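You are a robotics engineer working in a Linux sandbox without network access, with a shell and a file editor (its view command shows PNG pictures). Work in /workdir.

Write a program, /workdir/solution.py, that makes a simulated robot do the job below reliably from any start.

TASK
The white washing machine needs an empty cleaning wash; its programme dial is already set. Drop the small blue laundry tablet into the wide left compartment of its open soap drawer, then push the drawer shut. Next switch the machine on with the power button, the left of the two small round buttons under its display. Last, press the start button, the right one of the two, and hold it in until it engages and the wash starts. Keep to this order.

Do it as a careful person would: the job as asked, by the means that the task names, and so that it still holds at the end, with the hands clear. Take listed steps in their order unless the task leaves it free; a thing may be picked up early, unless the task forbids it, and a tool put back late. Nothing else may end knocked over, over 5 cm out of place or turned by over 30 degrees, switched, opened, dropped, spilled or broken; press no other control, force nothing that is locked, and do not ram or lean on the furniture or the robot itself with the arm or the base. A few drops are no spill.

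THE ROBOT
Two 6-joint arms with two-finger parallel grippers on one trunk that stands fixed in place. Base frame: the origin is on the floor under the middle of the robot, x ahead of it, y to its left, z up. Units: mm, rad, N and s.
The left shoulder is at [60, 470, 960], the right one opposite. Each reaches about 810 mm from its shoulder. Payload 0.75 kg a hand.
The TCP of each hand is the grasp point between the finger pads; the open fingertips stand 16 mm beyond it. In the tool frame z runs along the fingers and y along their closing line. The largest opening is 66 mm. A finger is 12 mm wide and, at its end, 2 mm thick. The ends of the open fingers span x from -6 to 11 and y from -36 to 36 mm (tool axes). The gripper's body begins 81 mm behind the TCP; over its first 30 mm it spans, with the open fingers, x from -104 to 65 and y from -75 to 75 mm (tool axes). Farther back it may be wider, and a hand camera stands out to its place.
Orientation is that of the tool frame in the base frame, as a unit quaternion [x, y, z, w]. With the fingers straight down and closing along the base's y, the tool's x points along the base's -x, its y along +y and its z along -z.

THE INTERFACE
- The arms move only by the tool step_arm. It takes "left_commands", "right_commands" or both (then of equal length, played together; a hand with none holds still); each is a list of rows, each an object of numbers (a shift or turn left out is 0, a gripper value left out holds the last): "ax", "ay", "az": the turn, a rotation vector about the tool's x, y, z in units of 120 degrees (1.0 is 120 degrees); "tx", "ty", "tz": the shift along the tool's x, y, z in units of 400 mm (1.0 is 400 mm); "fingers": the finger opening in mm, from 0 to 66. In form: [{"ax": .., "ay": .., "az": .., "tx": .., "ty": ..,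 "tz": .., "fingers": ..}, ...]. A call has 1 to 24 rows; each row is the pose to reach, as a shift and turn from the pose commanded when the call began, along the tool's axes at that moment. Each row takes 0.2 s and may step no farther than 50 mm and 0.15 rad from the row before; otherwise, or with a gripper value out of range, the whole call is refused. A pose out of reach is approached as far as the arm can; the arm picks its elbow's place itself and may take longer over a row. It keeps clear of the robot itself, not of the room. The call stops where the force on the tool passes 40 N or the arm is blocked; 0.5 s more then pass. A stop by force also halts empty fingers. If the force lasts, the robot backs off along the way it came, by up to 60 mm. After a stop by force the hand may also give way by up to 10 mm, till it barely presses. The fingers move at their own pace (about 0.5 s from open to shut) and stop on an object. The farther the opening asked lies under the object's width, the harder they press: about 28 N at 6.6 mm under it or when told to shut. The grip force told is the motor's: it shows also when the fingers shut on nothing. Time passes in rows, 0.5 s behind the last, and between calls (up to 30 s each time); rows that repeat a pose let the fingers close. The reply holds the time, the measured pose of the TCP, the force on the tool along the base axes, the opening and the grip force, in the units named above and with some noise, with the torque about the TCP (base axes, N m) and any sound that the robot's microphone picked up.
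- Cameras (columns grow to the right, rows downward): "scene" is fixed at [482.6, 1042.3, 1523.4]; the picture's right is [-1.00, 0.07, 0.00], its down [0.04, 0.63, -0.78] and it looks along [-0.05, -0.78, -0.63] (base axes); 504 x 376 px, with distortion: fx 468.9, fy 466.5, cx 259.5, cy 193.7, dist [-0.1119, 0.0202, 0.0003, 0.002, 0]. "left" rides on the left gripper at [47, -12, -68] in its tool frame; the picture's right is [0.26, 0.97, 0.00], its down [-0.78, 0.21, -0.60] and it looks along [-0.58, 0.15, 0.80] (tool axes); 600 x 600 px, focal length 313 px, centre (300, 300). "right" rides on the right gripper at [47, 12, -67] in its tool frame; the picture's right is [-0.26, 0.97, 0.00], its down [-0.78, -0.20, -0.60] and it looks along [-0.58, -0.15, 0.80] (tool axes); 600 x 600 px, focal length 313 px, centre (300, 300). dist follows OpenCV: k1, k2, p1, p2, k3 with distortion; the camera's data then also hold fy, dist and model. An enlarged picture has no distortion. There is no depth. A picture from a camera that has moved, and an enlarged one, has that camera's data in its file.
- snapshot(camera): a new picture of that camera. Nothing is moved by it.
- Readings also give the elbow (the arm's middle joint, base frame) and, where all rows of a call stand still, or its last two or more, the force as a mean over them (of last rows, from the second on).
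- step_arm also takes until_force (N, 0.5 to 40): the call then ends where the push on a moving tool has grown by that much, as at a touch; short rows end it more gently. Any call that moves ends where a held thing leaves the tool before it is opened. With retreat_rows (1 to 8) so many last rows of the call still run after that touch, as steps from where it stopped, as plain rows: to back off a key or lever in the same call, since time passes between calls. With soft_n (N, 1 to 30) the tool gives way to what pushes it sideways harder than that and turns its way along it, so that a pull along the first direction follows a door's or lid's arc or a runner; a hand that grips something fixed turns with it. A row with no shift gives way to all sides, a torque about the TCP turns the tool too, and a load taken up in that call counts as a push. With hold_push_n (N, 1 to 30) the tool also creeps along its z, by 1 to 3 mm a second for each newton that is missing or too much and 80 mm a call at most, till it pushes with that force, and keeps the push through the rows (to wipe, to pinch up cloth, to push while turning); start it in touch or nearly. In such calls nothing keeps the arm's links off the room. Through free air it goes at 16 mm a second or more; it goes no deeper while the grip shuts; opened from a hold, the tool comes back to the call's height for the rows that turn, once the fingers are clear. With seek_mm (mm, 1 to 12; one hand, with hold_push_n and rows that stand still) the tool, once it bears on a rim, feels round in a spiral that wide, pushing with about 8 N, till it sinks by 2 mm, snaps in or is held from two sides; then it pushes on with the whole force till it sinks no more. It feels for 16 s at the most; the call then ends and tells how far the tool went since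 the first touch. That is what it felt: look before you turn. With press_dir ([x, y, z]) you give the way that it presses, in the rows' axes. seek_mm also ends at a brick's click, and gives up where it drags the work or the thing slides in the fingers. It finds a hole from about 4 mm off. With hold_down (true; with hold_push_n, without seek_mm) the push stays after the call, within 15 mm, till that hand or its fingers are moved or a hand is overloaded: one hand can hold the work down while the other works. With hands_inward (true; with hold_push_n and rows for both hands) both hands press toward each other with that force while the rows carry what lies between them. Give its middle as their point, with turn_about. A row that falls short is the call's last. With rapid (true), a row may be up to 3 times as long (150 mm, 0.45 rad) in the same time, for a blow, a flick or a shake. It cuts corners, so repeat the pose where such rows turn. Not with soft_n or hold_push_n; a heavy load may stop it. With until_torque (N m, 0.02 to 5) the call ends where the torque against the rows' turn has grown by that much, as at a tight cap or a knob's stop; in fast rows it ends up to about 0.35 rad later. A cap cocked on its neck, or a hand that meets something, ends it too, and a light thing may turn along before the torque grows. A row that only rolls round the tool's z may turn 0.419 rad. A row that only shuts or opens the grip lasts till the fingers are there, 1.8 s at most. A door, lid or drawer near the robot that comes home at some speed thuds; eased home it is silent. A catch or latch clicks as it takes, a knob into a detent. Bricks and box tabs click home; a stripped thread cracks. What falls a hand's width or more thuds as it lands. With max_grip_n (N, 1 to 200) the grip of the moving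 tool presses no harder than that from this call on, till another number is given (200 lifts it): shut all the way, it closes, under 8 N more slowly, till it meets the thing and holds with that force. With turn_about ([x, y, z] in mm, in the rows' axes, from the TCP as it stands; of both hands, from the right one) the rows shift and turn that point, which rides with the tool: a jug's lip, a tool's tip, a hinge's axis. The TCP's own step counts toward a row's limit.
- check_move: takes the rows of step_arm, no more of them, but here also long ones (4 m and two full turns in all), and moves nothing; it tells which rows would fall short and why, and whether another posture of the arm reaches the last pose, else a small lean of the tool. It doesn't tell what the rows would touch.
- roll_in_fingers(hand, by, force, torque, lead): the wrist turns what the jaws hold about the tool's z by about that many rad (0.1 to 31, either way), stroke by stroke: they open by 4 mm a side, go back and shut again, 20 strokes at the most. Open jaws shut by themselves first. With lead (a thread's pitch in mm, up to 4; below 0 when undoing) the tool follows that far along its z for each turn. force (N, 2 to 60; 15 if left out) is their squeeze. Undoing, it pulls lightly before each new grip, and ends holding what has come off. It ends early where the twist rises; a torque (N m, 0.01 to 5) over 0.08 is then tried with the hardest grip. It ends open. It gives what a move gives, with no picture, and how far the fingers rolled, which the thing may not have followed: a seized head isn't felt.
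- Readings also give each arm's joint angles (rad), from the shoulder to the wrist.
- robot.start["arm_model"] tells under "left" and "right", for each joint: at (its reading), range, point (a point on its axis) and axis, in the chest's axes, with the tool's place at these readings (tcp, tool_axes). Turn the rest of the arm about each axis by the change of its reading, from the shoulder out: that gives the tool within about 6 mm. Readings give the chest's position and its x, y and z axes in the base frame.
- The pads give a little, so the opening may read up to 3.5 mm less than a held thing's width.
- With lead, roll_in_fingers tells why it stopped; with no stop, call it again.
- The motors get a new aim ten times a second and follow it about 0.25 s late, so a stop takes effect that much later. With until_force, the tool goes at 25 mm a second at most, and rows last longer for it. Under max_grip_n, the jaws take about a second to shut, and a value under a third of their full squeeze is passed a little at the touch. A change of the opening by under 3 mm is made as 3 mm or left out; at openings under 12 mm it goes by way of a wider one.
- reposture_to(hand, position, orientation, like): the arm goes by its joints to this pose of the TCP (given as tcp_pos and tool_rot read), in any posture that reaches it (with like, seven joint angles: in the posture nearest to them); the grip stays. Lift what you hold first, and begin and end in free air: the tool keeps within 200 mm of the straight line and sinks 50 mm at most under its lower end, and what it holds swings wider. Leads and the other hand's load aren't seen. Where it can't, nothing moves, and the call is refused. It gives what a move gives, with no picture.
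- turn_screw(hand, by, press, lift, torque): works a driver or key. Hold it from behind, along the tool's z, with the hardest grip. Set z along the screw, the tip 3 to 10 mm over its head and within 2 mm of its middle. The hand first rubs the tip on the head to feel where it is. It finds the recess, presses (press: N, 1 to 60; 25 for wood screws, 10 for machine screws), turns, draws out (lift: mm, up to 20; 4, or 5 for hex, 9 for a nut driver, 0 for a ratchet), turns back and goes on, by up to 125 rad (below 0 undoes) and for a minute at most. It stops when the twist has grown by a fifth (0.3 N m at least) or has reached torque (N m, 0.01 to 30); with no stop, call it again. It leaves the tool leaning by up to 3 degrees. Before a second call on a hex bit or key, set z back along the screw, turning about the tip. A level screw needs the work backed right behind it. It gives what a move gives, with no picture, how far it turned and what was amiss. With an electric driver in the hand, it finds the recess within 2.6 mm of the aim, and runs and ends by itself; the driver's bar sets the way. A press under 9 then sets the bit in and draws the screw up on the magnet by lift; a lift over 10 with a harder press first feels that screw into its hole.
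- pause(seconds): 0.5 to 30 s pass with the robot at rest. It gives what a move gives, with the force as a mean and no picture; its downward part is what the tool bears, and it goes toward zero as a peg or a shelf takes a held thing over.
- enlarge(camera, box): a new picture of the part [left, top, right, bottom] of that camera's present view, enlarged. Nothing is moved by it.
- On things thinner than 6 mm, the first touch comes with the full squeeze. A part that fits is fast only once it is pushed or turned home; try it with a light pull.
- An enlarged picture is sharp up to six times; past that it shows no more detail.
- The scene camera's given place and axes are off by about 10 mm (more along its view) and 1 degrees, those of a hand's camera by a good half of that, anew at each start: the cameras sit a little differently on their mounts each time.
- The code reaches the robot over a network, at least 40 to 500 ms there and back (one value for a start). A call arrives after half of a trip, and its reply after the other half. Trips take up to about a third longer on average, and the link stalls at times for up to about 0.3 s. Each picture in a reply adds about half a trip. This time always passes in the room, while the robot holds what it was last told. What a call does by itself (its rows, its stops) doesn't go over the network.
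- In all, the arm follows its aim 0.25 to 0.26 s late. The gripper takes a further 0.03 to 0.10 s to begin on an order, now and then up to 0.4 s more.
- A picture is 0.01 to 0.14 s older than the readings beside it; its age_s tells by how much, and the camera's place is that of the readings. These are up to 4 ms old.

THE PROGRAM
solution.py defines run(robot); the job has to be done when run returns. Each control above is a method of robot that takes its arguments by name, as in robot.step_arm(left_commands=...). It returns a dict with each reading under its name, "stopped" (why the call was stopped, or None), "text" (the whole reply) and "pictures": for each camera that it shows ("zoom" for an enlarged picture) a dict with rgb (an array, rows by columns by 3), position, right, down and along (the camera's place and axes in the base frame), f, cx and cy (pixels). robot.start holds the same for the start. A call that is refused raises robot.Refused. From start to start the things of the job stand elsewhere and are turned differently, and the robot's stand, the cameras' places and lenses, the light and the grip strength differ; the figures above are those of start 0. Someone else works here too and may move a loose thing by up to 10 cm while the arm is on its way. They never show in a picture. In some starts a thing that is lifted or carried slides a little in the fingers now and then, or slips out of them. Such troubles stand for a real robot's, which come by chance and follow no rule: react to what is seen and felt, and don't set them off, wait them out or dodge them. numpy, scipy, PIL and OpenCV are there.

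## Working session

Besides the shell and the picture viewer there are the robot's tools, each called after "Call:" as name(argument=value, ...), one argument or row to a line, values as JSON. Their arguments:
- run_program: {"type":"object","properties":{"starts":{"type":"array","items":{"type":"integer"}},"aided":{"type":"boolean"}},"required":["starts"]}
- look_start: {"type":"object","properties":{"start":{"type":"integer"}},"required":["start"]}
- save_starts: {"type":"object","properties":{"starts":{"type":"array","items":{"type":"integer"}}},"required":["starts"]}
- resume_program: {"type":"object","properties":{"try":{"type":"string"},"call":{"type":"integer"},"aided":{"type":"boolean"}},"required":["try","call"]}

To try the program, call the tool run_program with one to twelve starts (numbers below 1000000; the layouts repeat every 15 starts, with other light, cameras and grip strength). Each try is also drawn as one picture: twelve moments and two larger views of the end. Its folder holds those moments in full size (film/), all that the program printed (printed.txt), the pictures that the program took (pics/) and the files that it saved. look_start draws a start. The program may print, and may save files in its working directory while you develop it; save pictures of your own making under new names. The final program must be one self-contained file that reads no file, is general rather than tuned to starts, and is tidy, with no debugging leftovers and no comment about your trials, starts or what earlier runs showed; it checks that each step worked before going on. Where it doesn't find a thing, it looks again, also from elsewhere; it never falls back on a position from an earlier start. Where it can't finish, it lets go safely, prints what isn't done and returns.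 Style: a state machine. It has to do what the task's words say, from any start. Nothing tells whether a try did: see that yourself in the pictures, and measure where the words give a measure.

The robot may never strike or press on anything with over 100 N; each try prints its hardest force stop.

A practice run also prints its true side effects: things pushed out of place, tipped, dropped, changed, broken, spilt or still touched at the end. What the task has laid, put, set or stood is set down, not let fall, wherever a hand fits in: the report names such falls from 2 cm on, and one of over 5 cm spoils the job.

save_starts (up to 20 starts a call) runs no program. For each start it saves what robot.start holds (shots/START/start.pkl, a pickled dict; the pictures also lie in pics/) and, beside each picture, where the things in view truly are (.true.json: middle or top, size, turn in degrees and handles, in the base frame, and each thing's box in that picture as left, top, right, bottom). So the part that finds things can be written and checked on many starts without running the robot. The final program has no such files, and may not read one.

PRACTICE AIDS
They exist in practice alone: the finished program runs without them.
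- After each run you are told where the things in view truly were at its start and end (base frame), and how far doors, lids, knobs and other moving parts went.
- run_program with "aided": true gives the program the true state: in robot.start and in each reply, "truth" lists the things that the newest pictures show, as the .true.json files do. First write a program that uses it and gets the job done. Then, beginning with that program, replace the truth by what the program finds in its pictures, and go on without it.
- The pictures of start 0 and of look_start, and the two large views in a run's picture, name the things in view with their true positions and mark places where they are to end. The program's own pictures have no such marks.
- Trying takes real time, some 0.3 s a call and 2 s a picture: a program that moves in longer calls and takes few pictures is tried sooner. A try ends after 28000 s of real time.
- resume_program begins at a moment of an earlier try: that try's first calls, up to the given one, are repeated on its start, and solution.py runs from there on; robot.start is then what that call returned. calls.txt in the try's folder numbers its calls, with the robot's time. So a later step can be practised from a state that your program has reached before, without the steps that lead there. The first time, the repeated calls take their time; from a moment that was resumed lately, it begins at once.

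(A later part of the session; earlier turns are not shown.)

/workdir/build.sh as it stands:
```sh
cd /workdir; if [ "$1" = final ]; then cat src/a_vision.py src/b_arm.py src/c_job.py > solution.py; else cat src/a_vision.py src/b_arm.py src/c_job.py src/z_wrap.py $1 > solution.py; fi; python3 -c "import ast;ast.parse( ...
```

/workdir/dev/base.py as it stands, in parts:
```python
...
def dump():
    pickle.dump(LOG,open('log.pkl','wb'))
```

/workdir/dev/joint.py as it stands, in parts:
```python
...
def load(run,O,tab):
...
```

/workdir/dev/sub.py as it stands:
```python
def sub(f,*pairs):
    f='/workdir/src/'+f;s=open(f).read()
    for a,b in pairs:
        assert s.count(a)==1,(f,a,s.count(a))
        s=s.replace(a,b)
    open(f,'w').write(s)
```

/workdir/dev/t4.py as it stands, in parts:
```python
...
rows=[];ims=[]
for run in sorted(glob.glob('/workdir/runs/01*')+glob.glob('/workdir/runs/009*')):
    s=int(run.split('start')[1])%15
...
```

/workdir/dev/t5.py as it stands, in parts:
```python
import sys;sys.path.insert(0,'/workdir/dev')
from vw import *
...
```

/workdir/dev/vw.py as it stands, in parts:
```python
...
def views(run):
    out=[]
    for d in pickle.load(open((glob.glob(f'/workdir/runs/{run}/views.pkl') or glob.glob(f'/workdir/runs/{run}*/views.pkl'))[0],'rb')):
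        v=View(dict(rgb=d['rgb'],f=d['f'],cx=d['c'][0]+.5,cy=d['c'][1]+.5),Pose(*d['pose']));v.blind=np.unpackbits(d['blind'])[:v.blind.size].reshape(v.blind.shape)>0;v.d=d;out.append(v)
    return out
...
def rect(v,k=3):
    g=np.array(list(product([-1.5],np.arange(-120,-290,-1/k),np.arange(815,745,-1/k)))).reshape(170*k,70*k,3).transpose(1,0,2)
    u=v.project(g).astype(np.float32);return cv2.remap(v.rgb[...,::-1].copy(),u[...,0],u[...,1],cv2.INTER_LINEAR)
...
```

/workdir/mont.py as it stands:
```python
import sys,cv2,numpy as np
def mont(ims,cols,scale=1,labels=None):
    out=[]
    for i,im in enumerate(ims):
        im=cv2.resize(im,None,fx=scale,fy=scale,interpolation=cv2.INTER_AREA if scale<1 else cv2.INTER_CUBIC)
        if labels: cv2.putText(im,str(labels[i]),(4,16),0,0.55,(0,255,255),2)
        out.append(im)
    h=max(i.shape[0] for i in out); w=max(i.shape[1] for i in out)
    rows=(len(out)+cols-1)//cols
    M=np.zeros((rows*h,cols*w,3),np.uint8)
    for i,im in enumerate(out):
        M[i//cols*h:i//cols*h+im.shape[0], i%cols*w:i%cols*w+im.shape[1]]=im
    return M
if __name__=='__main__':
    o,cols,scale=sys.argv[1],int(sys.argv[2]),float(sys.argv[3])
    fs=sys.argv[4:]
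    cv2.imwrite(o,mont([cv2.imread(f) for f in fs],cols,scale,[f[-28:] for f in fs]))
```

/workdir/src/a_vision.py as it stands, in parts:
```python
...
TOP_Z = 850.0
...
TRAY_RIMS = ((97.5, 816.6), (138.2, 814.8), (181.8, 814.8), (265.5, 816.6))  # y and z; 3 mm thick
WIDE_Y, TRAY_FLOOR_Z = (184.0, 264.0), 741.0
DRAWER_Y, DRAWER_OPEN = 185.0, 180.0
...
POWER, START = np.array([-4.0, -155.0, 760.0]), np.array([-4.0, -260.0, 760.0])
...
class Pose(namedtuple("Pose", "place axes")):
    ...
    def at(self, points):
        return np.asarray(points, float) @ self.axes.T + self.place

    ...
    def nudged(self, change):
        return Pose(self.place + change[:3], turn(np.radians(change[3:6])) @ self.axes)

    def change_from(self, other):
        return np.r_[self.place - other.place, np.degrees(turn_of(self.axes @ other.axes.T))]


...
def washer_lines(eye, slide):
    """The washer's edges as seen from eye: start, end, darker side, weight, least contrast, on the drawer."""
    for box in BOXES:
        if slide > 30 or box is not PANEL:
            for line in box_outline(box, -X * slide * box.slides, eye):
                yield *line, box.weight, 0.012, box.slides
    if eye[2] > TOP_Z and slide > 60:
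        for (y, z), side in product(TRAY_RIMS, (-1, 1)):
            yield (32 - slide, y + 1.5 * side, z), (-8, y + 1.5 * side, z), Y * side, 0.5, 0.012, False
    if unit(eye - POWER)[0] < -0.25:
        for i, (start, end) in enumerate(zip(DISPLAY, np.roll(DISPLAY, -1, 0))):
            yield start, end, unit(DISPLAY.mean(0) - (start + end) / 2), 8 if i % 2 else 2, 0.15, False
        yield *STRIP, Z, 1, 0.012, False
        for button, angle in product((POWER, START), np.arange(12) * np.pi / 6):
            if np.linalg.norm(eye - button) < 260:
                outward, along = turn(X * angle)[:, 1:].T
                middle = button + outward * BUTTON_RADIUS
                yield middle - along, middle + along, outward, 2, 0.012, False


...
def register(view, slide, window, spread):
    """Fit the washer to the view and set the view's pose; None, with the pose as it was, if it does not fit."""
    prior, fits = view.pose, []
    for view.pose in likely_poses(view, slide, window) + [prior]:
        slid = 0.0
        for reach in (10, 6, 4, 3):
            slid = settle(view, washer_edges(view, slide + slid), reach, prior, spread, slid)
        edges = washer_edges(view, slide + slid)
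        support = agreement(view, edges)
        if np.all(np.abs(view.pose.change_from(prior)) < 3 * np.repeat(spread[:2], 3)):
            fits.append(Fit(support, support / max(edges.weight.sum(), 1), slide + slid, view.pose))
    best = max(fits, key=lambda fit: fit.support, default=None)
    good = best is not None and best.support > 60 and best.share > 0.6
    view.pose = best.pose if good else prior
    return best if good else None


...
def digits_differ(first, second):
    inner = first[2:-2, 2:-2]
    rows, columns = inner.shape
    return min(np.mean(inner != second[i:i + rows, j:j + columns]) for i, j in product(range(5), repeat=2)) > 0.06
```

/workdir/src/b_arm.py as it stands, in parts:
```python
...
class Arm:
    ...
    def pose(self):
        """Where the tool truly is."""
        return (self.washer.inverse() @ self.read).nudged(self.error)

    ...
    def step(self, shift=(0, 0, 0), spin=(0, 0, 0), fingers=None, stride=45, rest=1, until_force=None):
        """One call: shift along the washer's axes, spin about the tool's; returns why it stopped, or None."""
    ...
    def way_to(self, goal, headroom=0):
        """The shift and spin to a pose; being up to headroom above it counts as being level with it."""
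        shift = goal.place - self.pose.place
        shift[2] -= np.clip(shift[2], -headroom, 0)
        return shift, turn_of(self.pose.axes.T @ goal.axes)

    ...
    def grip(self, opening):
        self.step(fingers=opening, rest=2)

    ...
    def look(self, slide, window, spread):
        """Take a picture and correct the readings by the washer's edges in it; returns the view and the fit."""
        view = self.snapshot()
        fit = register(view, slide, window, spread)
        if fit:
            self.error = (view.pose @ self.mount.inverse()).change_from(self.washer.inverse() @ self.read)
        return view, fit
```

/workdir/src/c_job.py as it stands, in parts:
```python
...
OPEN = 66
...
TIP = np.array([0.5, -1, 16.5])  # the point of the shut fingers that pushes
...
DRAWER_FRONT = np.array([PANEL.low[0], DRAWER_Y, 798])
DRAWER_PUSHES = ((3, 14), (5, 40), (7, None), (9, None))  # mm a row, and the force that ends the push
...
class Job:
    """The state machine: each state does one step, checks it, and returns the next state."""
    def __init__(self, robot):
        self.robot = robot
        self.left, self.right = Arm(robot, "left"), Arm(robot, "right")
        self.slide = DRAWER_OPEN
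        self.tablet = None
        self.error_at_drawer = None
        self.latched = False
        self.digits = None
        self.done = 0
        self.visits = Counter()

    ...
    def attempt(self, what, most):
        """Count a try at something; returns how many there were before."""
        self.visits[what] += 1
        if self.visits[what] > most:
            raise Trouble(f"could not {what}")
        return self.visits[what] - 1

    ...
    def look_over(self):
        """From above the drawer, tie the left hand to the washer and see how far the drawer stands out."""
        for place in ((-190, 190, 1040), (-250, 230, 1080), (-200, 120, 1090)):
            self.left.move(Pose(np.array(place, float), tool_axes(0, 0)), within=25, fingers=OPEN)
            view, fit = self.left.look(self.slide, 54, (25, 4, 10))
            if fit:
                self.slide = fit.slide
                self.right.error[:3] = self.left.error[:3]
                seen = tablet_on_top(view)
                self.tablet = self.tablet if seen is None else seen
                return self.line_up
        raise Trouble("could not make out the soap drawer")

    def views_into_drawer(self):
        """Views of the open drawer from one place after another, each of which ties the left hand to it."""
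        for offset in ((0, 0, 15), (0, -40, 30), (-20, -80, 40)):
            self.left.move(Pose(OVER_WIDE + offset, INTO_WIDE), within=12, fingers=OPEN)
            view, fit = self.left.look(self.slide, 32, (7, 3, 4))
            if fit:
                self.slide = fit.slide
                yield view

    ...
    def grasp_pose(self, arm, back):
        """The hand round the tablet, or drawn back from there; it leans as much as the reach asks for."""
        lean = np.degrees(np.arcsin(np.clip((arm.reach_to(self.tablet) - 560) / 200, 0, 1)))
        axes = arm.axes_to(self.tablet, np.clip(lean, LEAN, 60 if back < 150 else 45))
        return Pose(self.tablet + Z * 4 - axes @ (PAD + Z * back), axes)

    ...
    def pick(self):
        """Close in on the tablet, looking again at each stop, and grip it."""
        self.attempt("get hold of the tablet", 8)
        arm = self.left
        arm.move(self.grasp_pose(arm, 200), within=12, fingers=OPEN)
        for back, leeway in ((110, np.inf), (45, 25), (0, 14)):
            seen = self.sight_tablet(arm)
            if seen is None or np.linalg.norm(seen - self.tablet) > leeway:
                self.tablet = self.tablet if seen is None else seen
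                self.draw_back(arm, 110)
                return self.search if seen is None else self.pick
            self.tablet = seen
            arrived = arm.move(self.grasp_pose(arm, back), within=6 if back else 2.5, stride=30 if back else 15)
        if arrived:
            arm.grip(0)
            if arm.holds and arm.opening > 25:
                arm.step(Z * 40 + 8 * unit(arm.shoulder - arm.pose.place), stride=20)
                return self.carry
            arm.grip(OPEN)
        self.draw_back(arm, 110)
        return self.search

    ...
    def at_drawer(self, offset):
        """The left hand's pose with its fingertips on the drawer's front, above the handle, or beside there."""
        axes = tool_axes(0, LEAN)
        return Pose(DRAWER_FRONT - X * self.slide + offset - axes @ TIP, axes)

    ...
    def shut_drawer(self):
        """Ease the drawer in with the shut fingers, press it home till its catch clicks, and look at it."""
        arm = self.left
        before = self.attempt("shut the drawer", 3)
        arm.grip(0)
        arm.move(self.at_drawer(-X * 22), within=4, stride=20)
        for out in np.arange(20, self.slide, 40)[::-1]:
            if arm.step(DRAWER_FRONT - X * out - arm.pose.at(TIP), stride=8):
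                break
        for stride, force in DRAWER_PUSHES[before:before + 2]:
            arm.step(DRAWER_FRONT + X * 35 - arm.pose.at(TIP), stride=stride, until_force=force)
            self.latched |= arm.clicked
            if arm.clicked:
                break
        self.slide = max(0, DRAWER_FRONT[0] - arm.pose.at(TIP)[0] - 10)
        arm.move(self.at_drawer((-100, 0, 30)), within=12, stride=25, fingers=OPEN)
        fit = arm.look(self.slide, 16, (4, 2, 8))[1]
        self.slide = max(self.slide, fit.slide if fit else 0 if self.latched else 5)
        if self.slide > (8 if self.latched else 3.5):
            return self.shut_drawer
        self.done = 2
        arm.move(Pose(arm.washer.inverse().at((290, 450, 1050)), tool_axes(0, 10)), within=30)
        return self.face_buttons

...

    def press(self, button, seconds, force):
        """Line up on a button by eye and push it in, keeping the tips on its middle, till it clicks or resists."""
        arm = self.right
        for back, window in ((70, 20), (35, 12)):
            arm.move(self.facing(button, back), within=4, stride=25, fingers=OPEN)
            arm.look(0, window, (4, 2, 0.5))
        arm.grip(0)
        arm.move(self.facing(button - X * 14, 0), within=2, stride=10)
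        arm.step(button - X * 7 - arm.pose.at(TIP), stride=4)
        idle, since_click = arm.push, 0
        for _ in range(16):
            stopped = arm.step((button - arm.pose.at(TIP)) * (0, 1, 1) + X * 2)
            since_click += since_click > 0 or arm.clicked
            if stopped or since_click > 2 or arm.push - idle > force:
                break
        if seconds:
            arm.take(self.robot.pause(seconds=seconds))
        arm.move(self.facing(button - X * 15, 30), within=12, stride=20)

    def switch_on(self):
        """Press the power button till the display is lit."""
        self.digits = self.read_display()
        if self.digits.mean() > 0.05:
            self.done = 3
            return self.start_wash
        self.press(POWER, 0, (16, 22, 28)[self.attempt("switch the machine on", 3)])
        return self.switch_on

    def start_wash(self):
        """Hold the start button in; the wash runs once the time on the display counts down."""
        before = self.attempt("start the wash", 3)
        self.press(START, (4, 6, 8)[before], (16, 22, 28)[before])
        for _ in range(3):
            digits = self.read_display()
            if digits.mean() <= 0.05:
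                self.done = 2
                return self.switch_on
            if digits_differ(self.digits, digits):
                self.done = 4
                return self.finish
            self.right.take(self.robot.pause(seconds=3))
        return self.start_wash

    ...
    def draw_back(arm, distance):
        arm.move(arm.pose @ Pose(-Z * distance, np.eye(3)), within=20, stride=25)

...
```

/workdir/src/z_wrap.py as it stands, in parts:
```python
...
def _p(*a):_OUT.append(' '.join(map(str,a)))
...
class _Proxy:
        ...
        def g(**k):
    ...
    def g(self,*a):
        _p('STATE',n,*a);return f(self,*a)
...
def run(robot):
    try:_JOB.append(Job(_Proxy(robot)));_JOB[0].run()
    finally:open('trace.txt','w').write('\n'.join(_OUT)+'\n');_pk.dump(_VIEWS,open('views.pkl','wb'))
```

View /workdir/tmp/m.png

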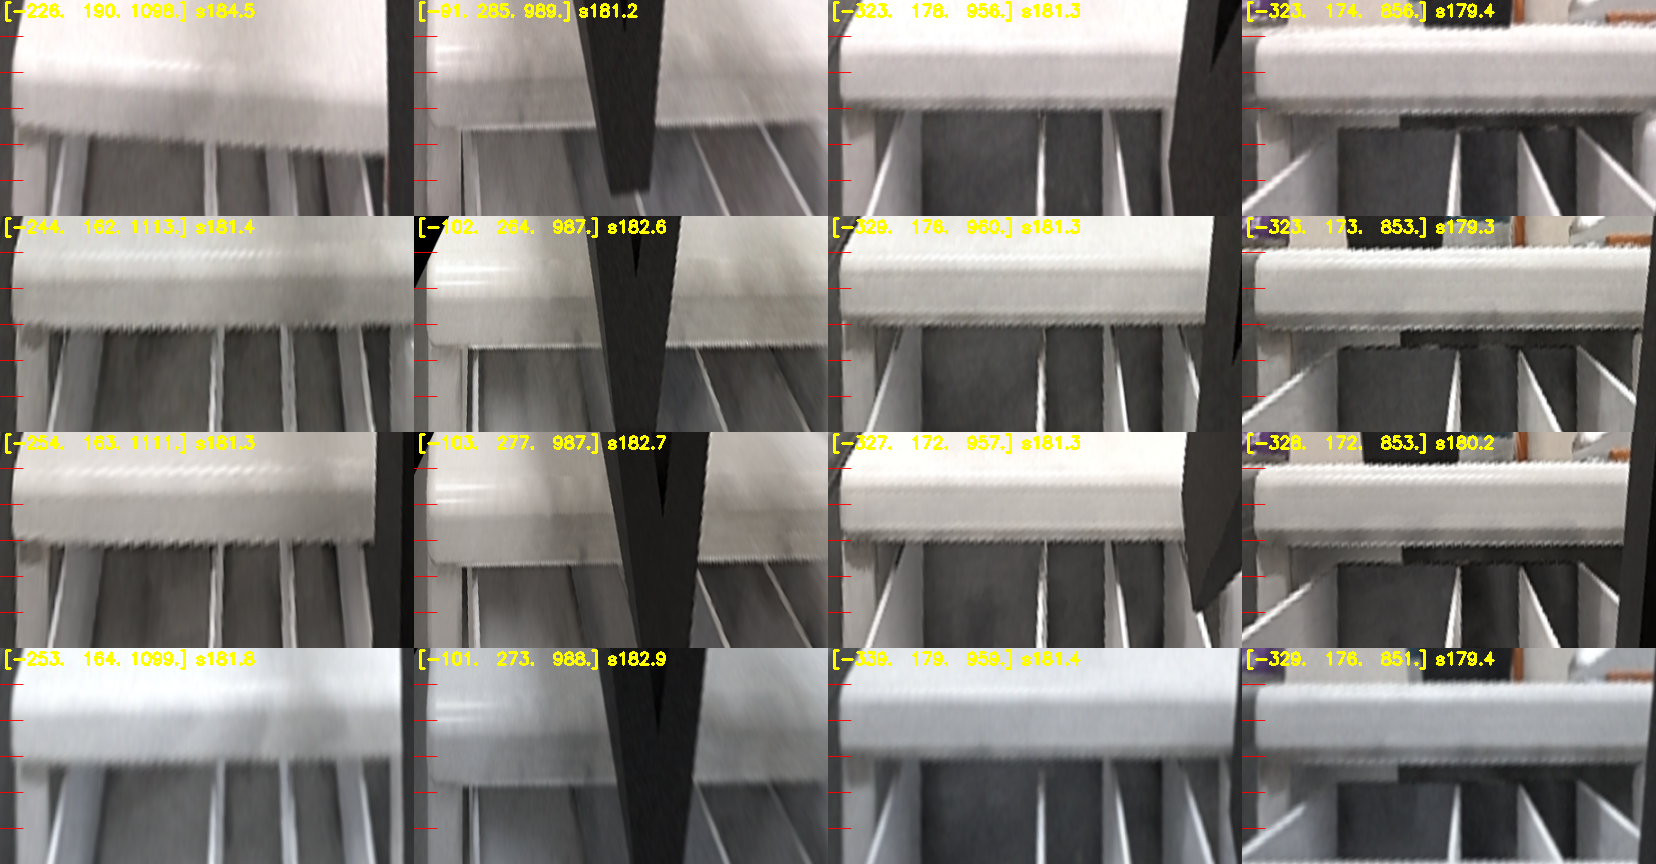

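```bash
cd /workdir; python3 - <<'E'
import sys;sys.path.insert(0,'dev')
from sub import sub
sub('a_vision.py',("WIDE_Y, TRAY_FLOOR_Z","MOUTH = np.array([(0, 100, 829.5), (0, 265, 829.5)])  # the lid's edge over the open drawer\nWIDE_Y, TRAY_FLOOR_Z"),
('''    if eye[2] > TOP_Z and slide > 60:
''','''    if slide > 60:
        yield *MOUTH, -Z, 2, 0.025, False
    if slide > 60 and eye[2] > TOP_Z:
'''),
('''        if np.all(np.abs(view.pose.change_from(prior)) < 3 * np.repeat(spread[:2], 3)):''','''        if np.all(np.abs(np.r_[view.pose.change_from(prior), slid]) < 3 * np.repeat(spread, (3, 3, 1))):'''))
E
cat > dev/t6.py <<'E'
import sys;sys.path.insert(0,'/workdir/dev')
from vw import *
from multiprocessing import Pool
def job(run):
    out=[]
    for i,v in enumerate(views(run)):
        if 'args' in v.d and v.rgb.shape[0]==600 and v.d['args'][0]>100 and (v.d['args'][1] in(54,32) or v.d['args'][2]==(5,3,4)):
            old=v.pose;v.pose=Pose(*v.d['prior']);s,w,sp=v.d['args']
            if w==54:sp=(25,4,6)
            f=register(v,180,w,sp)
            c=v.pose.change_from(old)
            out.append('NOFIT' if f is None else f"{f.share:.2f} s{f.slide:.0f} ({np.linalg.norm(c[:3]):.0f},{np.linalg.norm(c[3:]):.1f})")
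    return run+' '+' | '.join(out)
runs=sorted(r.split('/')[-1] for r in glob.glob('/workdir/runs/01*'))
with Pool(4) as p:print('\n'.join(p.map(job,runs)))
E
nproc; time OMP_NUM_THREADS=1 python3 dev/t6.py
```

```text
2
010_start11 0.92 s182 (2,0.1) | 0.92 s180 (2,0.2) | 0.80 s182 (1,0.0)
010_start12 0.89 s181 (1,0.1)
010_start13 0.92 s182 (1,0.2) | 0.93 s180 (2,0.2) | 0.85 s182 (0,0.1)
010_start14 0.93 s181 (1,0.1) | 0.90 s180 (2,0.1) | 0.88 s182 (0,0.0)
010_start25 0.90 s181 (3,0.4) | 0.93 s180 (1,0.1) | 0.86 s182 (1,0.1)
010_start3 0.92 s181 (6,1.0) | 0.86 s180 (2,0.1) | 0.85 s182 (1,0.1)
010_start4 0.85 s182 (1,0.0) | 0.85 s180 (2,0.1) | 0.79 s182 (1,0.1)
010_start5 0.88 s181 (1,0.0) | 0.95 s180 (2,0.1) | 0.81 s182 (0,0.1)
010_start6 0.94 s181 (2,0.2) | 0.94 s180 (0,0.1) | 0.89 s182 (0,0.1)
010_start7 0.93 s182 (1,0.1) | 0.96 s180 (1,0.1) | 0.86 s182 (1,0.0)
010_start8 0.88 s182 (2,0.2) | 0.89 s180 (2,0.2) | 0.81 s182 (1,0.1)
010_start9 0.85 s181 (1,0.0) | 0.92 s180 (1,0.1) | 0.78 s182 (0,0.0)
011_start12 0.90 s181 (1,0.1) | 0.91 s180 (2,0.2) | 0.81 s182 (1,0.1)
011_start18 0.90 s181 (22,4.1) | 0.94 s180 (2,0.1) | 0.86 s182 (1,0.1)
011_start19 0.88 s182 (2,0.3) | 0.85 s180 (2,0.1) | 0.82 s183 (1,0.1)
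011_start22 0.91 s182 (11,2.0) | 0.93 s180 (2,0.1) | 0.85 s182 (1,0.1)
011_start27 0.86 s182 (3,0.4) | 0.84 s180 (2,0.1) | 0.83 s182 (1,0.1)
011_start29 0.90 s182 (11,1.1) | 0.90 s181 (2,0.2) | 0.87 s182 (1,0.1)
011_start30 0.94 s181 (0,0.0) | 0.82 s180 (5,0.4) | 0.84 s182 (0,0.0)
011_start31 0.86 s182 (6,0.3) | 0.89 s180 (1,0.2) | 0.84 s182 (1,0.1)
011_start33 0.91 s182 (1,0.0) | 0.93 s180 (1,0.1) | 0.84 s182 (1,0.0)
011_start37 0.92 s181 (0,0.0) | 0.94 s180 (1,0.1) | 0.83 s182 (1,0.1)
011_start42 0.85 s182 (0,0.0) | 0.92 s180 (1,0.2) | 0.83 s182 (1,0.1)
011_start44 0.91 s182 (1,0.1) | 0.95 s180 (2,0.2) | 0.86 s182 (0,0.1)
012_start1234 0.90 s182 (1,0.1) | 0.91 s180 (2,0.2) | 0.80 s180 (5,0.2) | 0.82 s182 (1,0.1)
012_start123456 0.91 s182 (2,0.3) | 0.87 s180 (1,0.4) | 0.94 s180 (2,0.2) | 0.87 s182 (1,0.0)
012_start18 0.90 s181 (18,3.2) | NOFIT | 0.94 s180 (2,0.1) | 0.87 s182 (1,0.1)
012_start27 0.86 s182 (3,0.3) | 0.87 s181 (2,0.1) | 0.91 s180 (2,0.2) | 0.82 s182 (1,0.1)
012_start424242 0.86 s182 (1,0.1) | 0.91 s180 (2,0.2) | 0.93 s180 (2,0.2) | 0.79 s182 (0,0.1)
012_start50007 0.87 s182 (0,0.1) | 0.91 s180 (1,0.2) | 0.86 s180 (2,0.1) | 0.81 s182 (0,0.1)
012_start777777 0.85 s182 (2,0.5) | 0.92 s180 (2,0.2) | 0.90 s180 (2,0.2) | 0.80 s182 (1,0.1)
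012_start90001 0.86 s182 (45,0.2) | NOFIT | NOFIT | NOFIT | NOFIT | NOFIT | NOFIT
real	0m56.203s
user	1m45.506s
sys	0m2.829s
```

```bash
cd /workdir; cat > dev/t7.py <<'E'
import sys;sys.path.insert(0,'/workdir/dev')
from vw import *
from multiprocessing import Pool
def job(run):
    out=[];rng=np.random.default_rng(len(run)+int(run.split('start')[1]))
    for i,v in enumerate(views(run)):
        if 'args' in v.d and v.rgb.shape[0]==600 and v.d['args'][1]==54:
            s,w,sp=v.d['args'];s=180 if s>100 else 0
            if s:sp=(25,4,6)
            v.pose=Pose(*v.d['prior']);f=register(v,s,w,sp);ref=v.pose
            real=ref.change_from(Pose(*v.d['prior']))
            for k in range(5):
                e=rng.normal(size=6)*(15,15,6,2.2,2.2,2.2);v.pose=ref.nudged(e);g=register(v,s,w,sp);c=v.pose.change_from(ref)
                out.append((run,i,s,e,None if g is None else g.share,np.linalg.norm(c[:3]),np.linalg.norm(c[3:]),real,f.share if f else None))
    return out
runs=sorted(r.split('/')[-1] for r in glob.glob('/workdir/runs/01*'))
with Pool(2) as p:R=sum(p.map(job,runs),[])
for s in (180,0):
    Q=[r for r in R if r[2]==s];print(s,len(Q),'nofit',sum(r[4] is None for r in Q),'wrong',sum(r[4] is not None and (r[5]>8 or r[6]>1.2) for r in Q))
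    print(' real sd',np.std([r[7] for r in Q],axis=0),'max',np.abs([r[7] for r in Q]).max(0),'min share',min(r[8] or 0 for r in Q))
    for r in Q:
        if r[4] is not None and (r[5]>8 or r[6]>1.2):print('  ',r[0],r[1],r[3],round(r[4],2),round(r[5]),round(r[6],1))
E
time OMP_NUM_THREADS=1 python3 dev/t7.py
```

```text
180 160 nofit 0 wrong 5
 real sd [11.7 17.4  2.5  2.5  1.7  1.8] max [33.9 33.2  7.3  5.4  3.6  5.1] min share 0.8493683187560739
   010_start13 5 [ 10.  -10.4  10.6   0.8  -2.1   0.1] 0.88 13 1.9
   010_start4 5 [ 5.6 41.1 -0.7  0.3 -1.1  0.7] 0.78 10 1.4
   012_start424242 5 [ 3.3 37.9  3.2  5.   0.3 -1.4] 0.78 10 1.5
   012_start777777 5 [-38.5   0.1  -0.8   3.1   1.   -0.7] 0.8 9 1.6
   012_start777777 5 [-32.2  -4.2   0.6   1.4   4.6   1. ] 0.81 9 1.6
0 150 nofit 0 wrong 20
 real sd [ 7.6 10.6  4.   2.1  1.6  3.8] max [21.4 22.3  9.3  3.6  6.2  5.9] min share 0.805439330543933
   010_start13 18 [-20.2  -3.5   5.    2.6  -3.1  -5.6] 0.89 19 5.0
   010_start7 18 [  8.2 -12.8  -4.6   2.5  -1.7  -2. ] 0.77 12 3.2
   010_start8 18 [44.8  9.2 -4.6 -1.3 -1.1 -4.9] 0.91 17 4.3
   011_start12 20 [-14.9 -24.3  -2.6   4.    4.5  -2.7] 0.88 16 4.2
   011_start18 29 [ -1.2   8.4 -12.2  -1.2  -0.9   3.8] 0.91 10 2.6
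   011_start18 29 [-14.9   5.4   4.3   2.4  -0.9  -1.5] 0.92 10 2.6
   011_start18 29 [-32.7  17.2   7.1  -1.1   0.5  -3.1] 0.92 10 2.6
   011_start18 29 [-3.1 10.9 -2.9  0.1  2.4  1.3] 0.91 10 2.6
   011_start18 29 [-9.2 24.2 10.6  2.2  1.3  1.6] 0.91 10 2.6
   011_start19 20 [ 8.7 -7.2 15.3  0.4 -2.8 -3.5] 0.88 14 3.9
   011_start42 17 [ -6.6 -14.    9.1   2.9   0.3  -4.7] 0.9 18 4.7
   011_start42 17 [ -2.1 -21.1  12.4   1.1   0.8   2. ] 0.91 18 4.7
   011_start44 17 [31.3  9.8  6.5 -3.5  1.  -4.8] 0.91 5 1.3
   011_start44 17 [14.   2.4  2.3 -1.9  1.  -0. ] 0.91 5 1.2
   012_start123456 16 [-33.5 -11.6 -11.3   1.7   2.7   0.4] 0.83 10 2.5
   012_start50007 16 [-28.7  30.2  -3.   -3.2   1.9  -0.8] 0.85 7 1.4
   012_start50007 16 [-18.9 -18.2  13.2   0.8   2.8  -0.9] 0.85 7 1.4
   012_start50007 16 [18.5  1.   1.7  0.6 -0.4 -1.7] 0.85 7 1.4
   012_start50007 16 [  1.  -17.3   3.8   1.7   1.3   0. ] 0.85 7 1.4
   012_start777777 16 [ 13.1 -10.1  -3.1   0.6  -2.5  -3.2] 0.89 16 4.2
real	3m32.869s
user	6m48.659s
sys	0m4.901s
```

```bash
cd /workdir; awk '/STATE face_buttons/{f=1} f' runs/012_start50007/trace.txt | cut -c1-170; cat > dev/t8.py <<'E'
import sys;sys.path.insert(0,'/workdir/dev')
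from vw import *
ims=[];lab=[];D=[]
for run in sorted(r.split('/')[-1] for r in glob.glob(f'/workdir/runs/{sys.argv[1]}*')):
    V=[v for v in views(run) if 'digits' in v.d]
    for v in V:ims.append(rect(v,2));lab.append(run[9:])
    if len(V)>1:D.append(V[1].d['digits'])
def sc(a,b):
    inner=a[2:-2,2:-2];R,C=inner.shape;return min(np.mean(inner!=b[i:i+R,j:j+C]) for i,j in product(range(5),repeat=2))
print(np.percentile([sc(a,b) for a in D for b in D if a is not b],[10,50,90,100]).round(3).tolist())
cv2.imwrite('/workdir/tmp/m.png',mont(ims[:24],6,.8,lab))
E
python3 dev/t8.py 012
```

```text
STATE face_buttons
  #48 step r t=79.2 n=6 d=222.9 [-209.9 -250.9  951.6] F [-13.1  -9.4  -3.1] op 65.9 0.0  
  #49 repo r t=82.1 n=1 d=0.0 [-133.1 -271.9  838.2] F [4.4 4.  7.1] op 65.9 0.1  
  fit (408, 0.89, 0.0) [-10.6   1.9  -3.2   2.8  -2.4  -5.6]
STATE switch_on
  #51 step r t=84.9 n=4 d=69.3 [ -88.7 -248.6  820.7] F [-14.5  -5.8   6. ] op 65.9 0.0  
  fit (473, 0.89, 0.0) [ 5.6 -4.   4.4  0.4  1.   1.3]
  digits 0.0
STATE press [  -4. -155.  760.] 0 16
  #53 step r t=87.2 n=4 d=63.6 [ -71.8 -199.6  791.6] F [-12.6  -8.    8. ] op 65.9 0.0  
  fit (430, 0.92, 0.0) [ 3.8 -1.1 -2.6  0.1 -0.8  0.2]
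  #55 step r t=89.3 n=3 d=33.3 [ -42.2 -178.4  780.3] F [-14.1  -9.1   8.3] op 65.9 0.1  
  fit (395, 0.92, 0.0) [ 1.  -2.4  0.6  0.2 -0.1  0.7]
  #57 step r t=91.7 n=3 d=0.0 [ -41.8 -178.9  779.9] F [-12.9  -7.1   7.8] op 0.0 24.4  
  #58 step r t=93.1 n=4 d=23.7 [ -31.5 -162.8  766.5] F [-14.3 -10.1   8.9] op 0.0 25.1  
  #59 step r t=94.2 n=3 d=7.2 [ -26.3 -160.2  766.4] F [-16.2  -8.4   8.9] op 0.0 24.3  
  #60 step r t=95.2 n=2 d=3.0 [ -23.9 -161.7  766.7] F [-15.9  -8.    8.4] op 0.0 25.2  
  #61 step r t=96.2 n=2 d=2.1 [ -23.2 -162.4  766.7] F [-15.1  -8.1   8.8] op 0.0 24.7  
  #62 step r t=97.2 n=2 d=2.0 [ -21.  -162.9  766.5] F [-15.6 -10.1   8.5] op 0.0 24.5  
  #63 step r t=98.1 n=2 d=2.1 [ -18.9 -161.7  766.6] F [-19.1  -8.9   8.7] op 0.0 25.1  
  #64 step r t=99.1 n=2 d=2.1 [ -17.6 -162.1  766.4] F [-18.8 -11.    9.2] op 0.0 24.4  heard: click
  #65 step r t=100.1 n=2 d=2.0 [ -16.8 -162.   766.3] F [-22.1 -11.6  10.4] op 0.0 24.9  
  #66 step r t=101.1 n=2 d=2.1 [ -16.9 -161.3  765.8] F [-27.5 -14.   12.6] op 0.0 24.5  
  #67 step r t=102.7 n=4 d=43.7 [ -54.7 -183.7  756.2] F [ 14.2   8.2 -13.8] op 0.0 25.3  
  #68 step r t=103.8 n=3 d=22.6 [ -56.  -177.5  778.6] F [ 13.6   8.1 -13.4] op 0.0 25.1  
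STATE switch_on
  #69 step r t=105.4 n=5 d=87.3 [ -83.  -244.5  825.6] F [ 13.    6.6 -11.1] op 65.9 0.0  
  fit (489, 0.89, 0.0) [-3.   2.1  2.4 -0.2  1.3 -0.5]
  digits 0.24
STATE start_wash
STATE press [  -4. -260.  760.] 4 16
  #71 step r t=107.6 n=4 d=58.8 [ -70.  -288.7  815.4] F [4.8 2.6 6.2] op 65.9 0.0  
  #72 step r t=108.6 n=2 d=23.9 [ -76.6 -292.2  792.8] F [2.2 0.1 4.9] op 65.9 0.0  
  fit (385, 0.9, 0.0) [-0.8 -0.2 -5.6 -0.1 -2.2 -0.5]
  #74 step r t=110.6 n=3 d=35.6 [ -53.4 -279.5  775.1] F [-13.7  -4.8   7.7] op 65.9 0.1  
  #75 step r t=111.6 n=2 d=7.3 [ -47.7 -278.6  779.2] F [-12.8  -4.8   8.4] op 65.9 0.1  
  fit (354, 0.87, 0.0) [ 1.5 -0.5  1.9  0.1  0.2  0.4]
  #77 step r t=114.0 n=3 d=0.0 [ -45.6 -279.2  781. ] F [-9.9 -4.8  8. ] op 0.0 25.8  
  #78 step r t=115.3 n=4 d=24.0 [ -32.9 -266.1  767.1] F [-12.6  -6.1   9.7] op 0.0 25.6  
  #79 step r t=116.5 n=3 d=7.8 [ -27.4 -263.   768.3] F [-15.3  -5.7   8.5] op 0.0 25.3  
  #80 step r t=117.5 n=2 d=3.5 [ -24.8 -264.7  766.7] F [-14.2  -4.4   8.8] op 0.0 25.7  
  #81 step r t=118.5 n=2 d=2.1 [ -22.3 -265.7  765.5] F [-14.7  -5.    8.3] op 0.0 25.9  
  #82 step r t=119.5 n=2 d=2.3 [ -20.2 -265.4  766.1] F [-16.5  -4.9   8.1] op 0.0 25.2  
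  #83 step r t=120.4 n=2 d=2.1 [ -18.3 -265.1  766.1] F [-18.1  -6.4  10.5] op 0.0 25.9  heard: click
  #84 step r t=121.4 n=2 d=2.1 [ -17.8 -265.1  765.9] F [-24.5  -9.4  12.3] op 0.0 25.1  
  #85 step r t=122.6 n=2 d=2.2 [ -19.6 -261.6  765. ] F [ 0.3  1.9 -1.7] op 0.0 0.0 stopped in row 2 (right hand): the force on the tool passed its limit at 40 N (the rea
  #86 paus r t=127.2 n=1 d=0.0 [ -19.7 -261.7  764.9] F [-2.2  1.5  0. ] op 0.0 0.2  
  #87 step r t=128.6 n=4 d=43.7 [ -58.9 -282.4  764.1] F [ 13.8   4.6 -14.5] op 0.0 0.0  
  #88 step r t=129.5 n=2 d=14.9 [ -57.9 -275.6  779.6] F [ 11.8   5.2 -13.3] op 0.0 0.1  
  #89 step r t=130.9 n=4 d=57.7 [ -83.3 -250.2  823.5] F [ 12.1   5.2 -12.1] op 65.9 0.1  
  fit (473, 0.89, 0.0) [-1.1  1.1  3.7 -0.1  1.9 -0. ]
  digits 0.257
  differ 0.079
STATE finish
  #91 step r t=133.2 n=4 d=130.4 [-154.3 -247.4  936.9] F [13.6  7.4 -9.2] op 65.9 0.1  
[0.009, 0.016, 0.026, 0.033]
```

View /workdir/tmp/m.png

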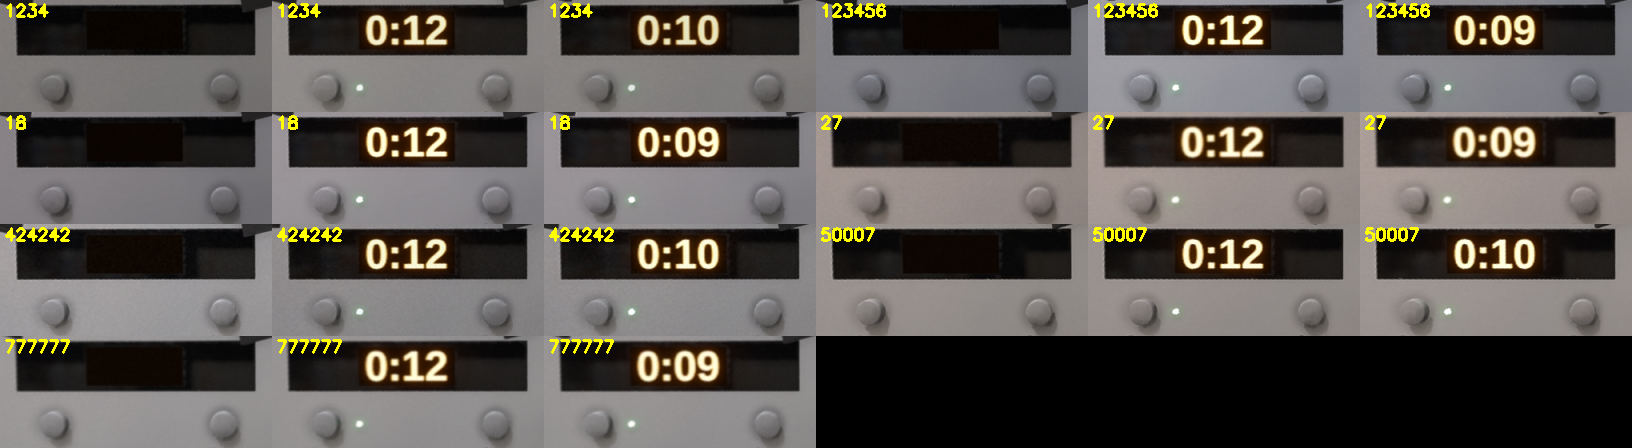

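```bash
cd /workdir; python3 - <<'E'
import sys;sys.path.insert(0,'dev')
from sub import sub
sub('a_vision.py',("product(range(5), repeat=2)) > 0.06","product(range(5), repeat=2)) > 0.05"))
s=open('src/c_job.py').read()
a=s.index('        for out in np.arange(20, self.slide');b=s.index('        self.done = 2\n        arm.move(Pose(arm.washer')
s=s[:a]+'''        easing = [(-out, 5, 14) for out in np.arange(20, self.slide, 40)[::-1]]
        for depth, stride, force in easing + [(35, *push) for push in DRAWER_PUSHES[before:before + 2]]:
            arm.step(DRAWER_FRONT + X * depth - arm.pose.at(TIP), stride=stride, until_force=force)
            if arm.clicked:
                break
        latched = arm.clicked
        self.slide = 0 if latched else max(0, DRAWER_FRONT[0] - arm.pose.at(TIP)[0] - 10)
        arm.move(self.at_drawer((-100, 0, 30)), within=12, stride=25, fingers=OPEN)
        if not latched:
            fit = arm.look(self.slide, 16, (4, 2, 8))[1]
            self.slide = max(self.slide, fit.slide if fit else 5)
            if self.slide > 3.5:
                return self.shut_drawer
'''+s[b:]
open('src/c_job.py','w').write(s)
sub('c_job.py',("        self.latched = False\n",""),
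("press it home till its catch clicks, and look at it.","and press it home: its catch clicks, or it is seen to be flush."),
("54, (25, 4, 10))","54, (25, 4, 6))"),
("((0, 0, 15), (0, -40, 30), (-20, -80, 40))","((0, 0, 15), (-25, -30, 25), (-50, 0, 50))"),
("            arrived = arm.move(self.grasp_pose(arm, back), within=6 if back else 2.5, stride=30 if back else 15)\n        if arrived:\n",
 "            arm.move(self.grasp_pose(arm, back), within=6 if back else 2.5, stride=30 if back else 15)\n        if np.linalg.norm(arm.way_to(self.grasp_pose(arm, 0))[0]) < 10:\n"),
("60 if back < 150 else 45","62 if back < 150 else 45"),
("def press(self, button, seconds, force):","def press(self, button, seconds, firmness):"),
("since_click > 2 or arm.push - idle > force","since_click > 1 + firmness or arm.push - idle > 14 + 6 * firmness"),
('''self.press(POWER, 0, (16, 22, 28)[self.attempt("switch the machine on", 3)])''','''self.press(POWER, 0, self.attempt("switch the machine on", 3))'''),
("self.press(START, (4, 6, 8)[before], (16, 22, 28)[before])","self.press(START, 4 + 2 * before, before)"),
)
E
cat > dev/x_dist.py <<'E'

# ---- emulated troubles (dev only)
import os as _os
_carry=Job.carry;_st={}
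def _mode(self):
    import json
    plan=json.load(open('/workdir/dev/plan.json'));key=tuple(np.round(self.robot.start['left_tcp_pos']).astype(int))
    for k,v in plan.items():
        if np.linalg.norm(np.array(json.loads(k))-key)<4:return v
    _p('nokey',key);return ['none']
def _carry2(self):
    if _st:return _carry(self)
    _st['x']=1;m=_mode(self);_p('STATE EMUL',m);arm=self.left
    if m[0]=='move':
        old=self.tablet.copy();self.tablet=old+(m[1],m[2],0)
        g=self.grasp_pose(arm,0);arm.move(Pose(g.place+Z*35,g.axes),stride=20);arm.move(g,within=4,stride=10);arm.grip(66);self.draw_back(arm,110)
        self.tablet=old;arm.move(self.grasp_pose(arm,200),within=12);_p('STATE EMULEND')
        real=self.sight_tablet;n=[0]
        def fake(a):
            n[0]+=1
            return old if n[0]<=m[3] else real(a)
        self.sight_tablet=fake
        return self.pick
    if m[0]=='slip':
        mv=arm.move;n=[0]
        def move(goal,**k):
            n[0]+=1
            if n[0]==m[1]:
                mv(Pose(arm.pose.place+(goal.place-arm.pose.place)*m[2],goal.axes),**k);arm.grip(45);arm.grip(0);_p('STATE SLIPPED');return False
            return mv(goal,**k)
        arm.move=move
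    return _carry(self)
Job.carry=_carry2
E
python3 - <<'E'
import pickle,json,numpy as np
P={0:['move',60,-70,0],1:['move',0,90,1],2:['move',20,90,3],5:['move',-45,-70,2],6:['slip',3,.5],8:['slip',1,1],9:['slip',4,.8],11:['slip',5,.6],13:['move',70,-60,1],10:['slip',4,.3]}
out={}
for s,m in P.items():
    st=pickle.load(open(f'/workdir/shots/{s}/start.pkl','rb'));out[json.dumps(np.round(st['left_tcp_pos']).tolist())]=m
print(out);json.dump(out,open('/workdir/dev/plan.json','w'))
E
bash build.sh dev/x_dist.py
```

```text
{'[299.0, 746.0, 1078.0]': ['move', 60, -70, 0], '[365.0, 205.0, 1032.0]': ['move', 0, 90, 1], '[273.0, 100.0, 1066.0]': ['move', 20, 90, 3], '[312.0, 168.0, 1115.0]': ['move', -45, -70, 2], '[265.0, 119.0, 1075.0]': ['slip', 3, 0.5], '[329.0, 132.0, 1030.0]': ['slip', 1, 1], '[348.0, 233.0, 1071.0]': ['slip', 4, 0.8], '[316.0, 162.0, 1068.0]': ['slip', 5, 0.6], '[323.0, 724.0, 1079.0]': ['move', 70, -60, 1], '[345.0, 695.0, 1021.0]': ['slip', 4, 0.3]}
994 solution.py
```

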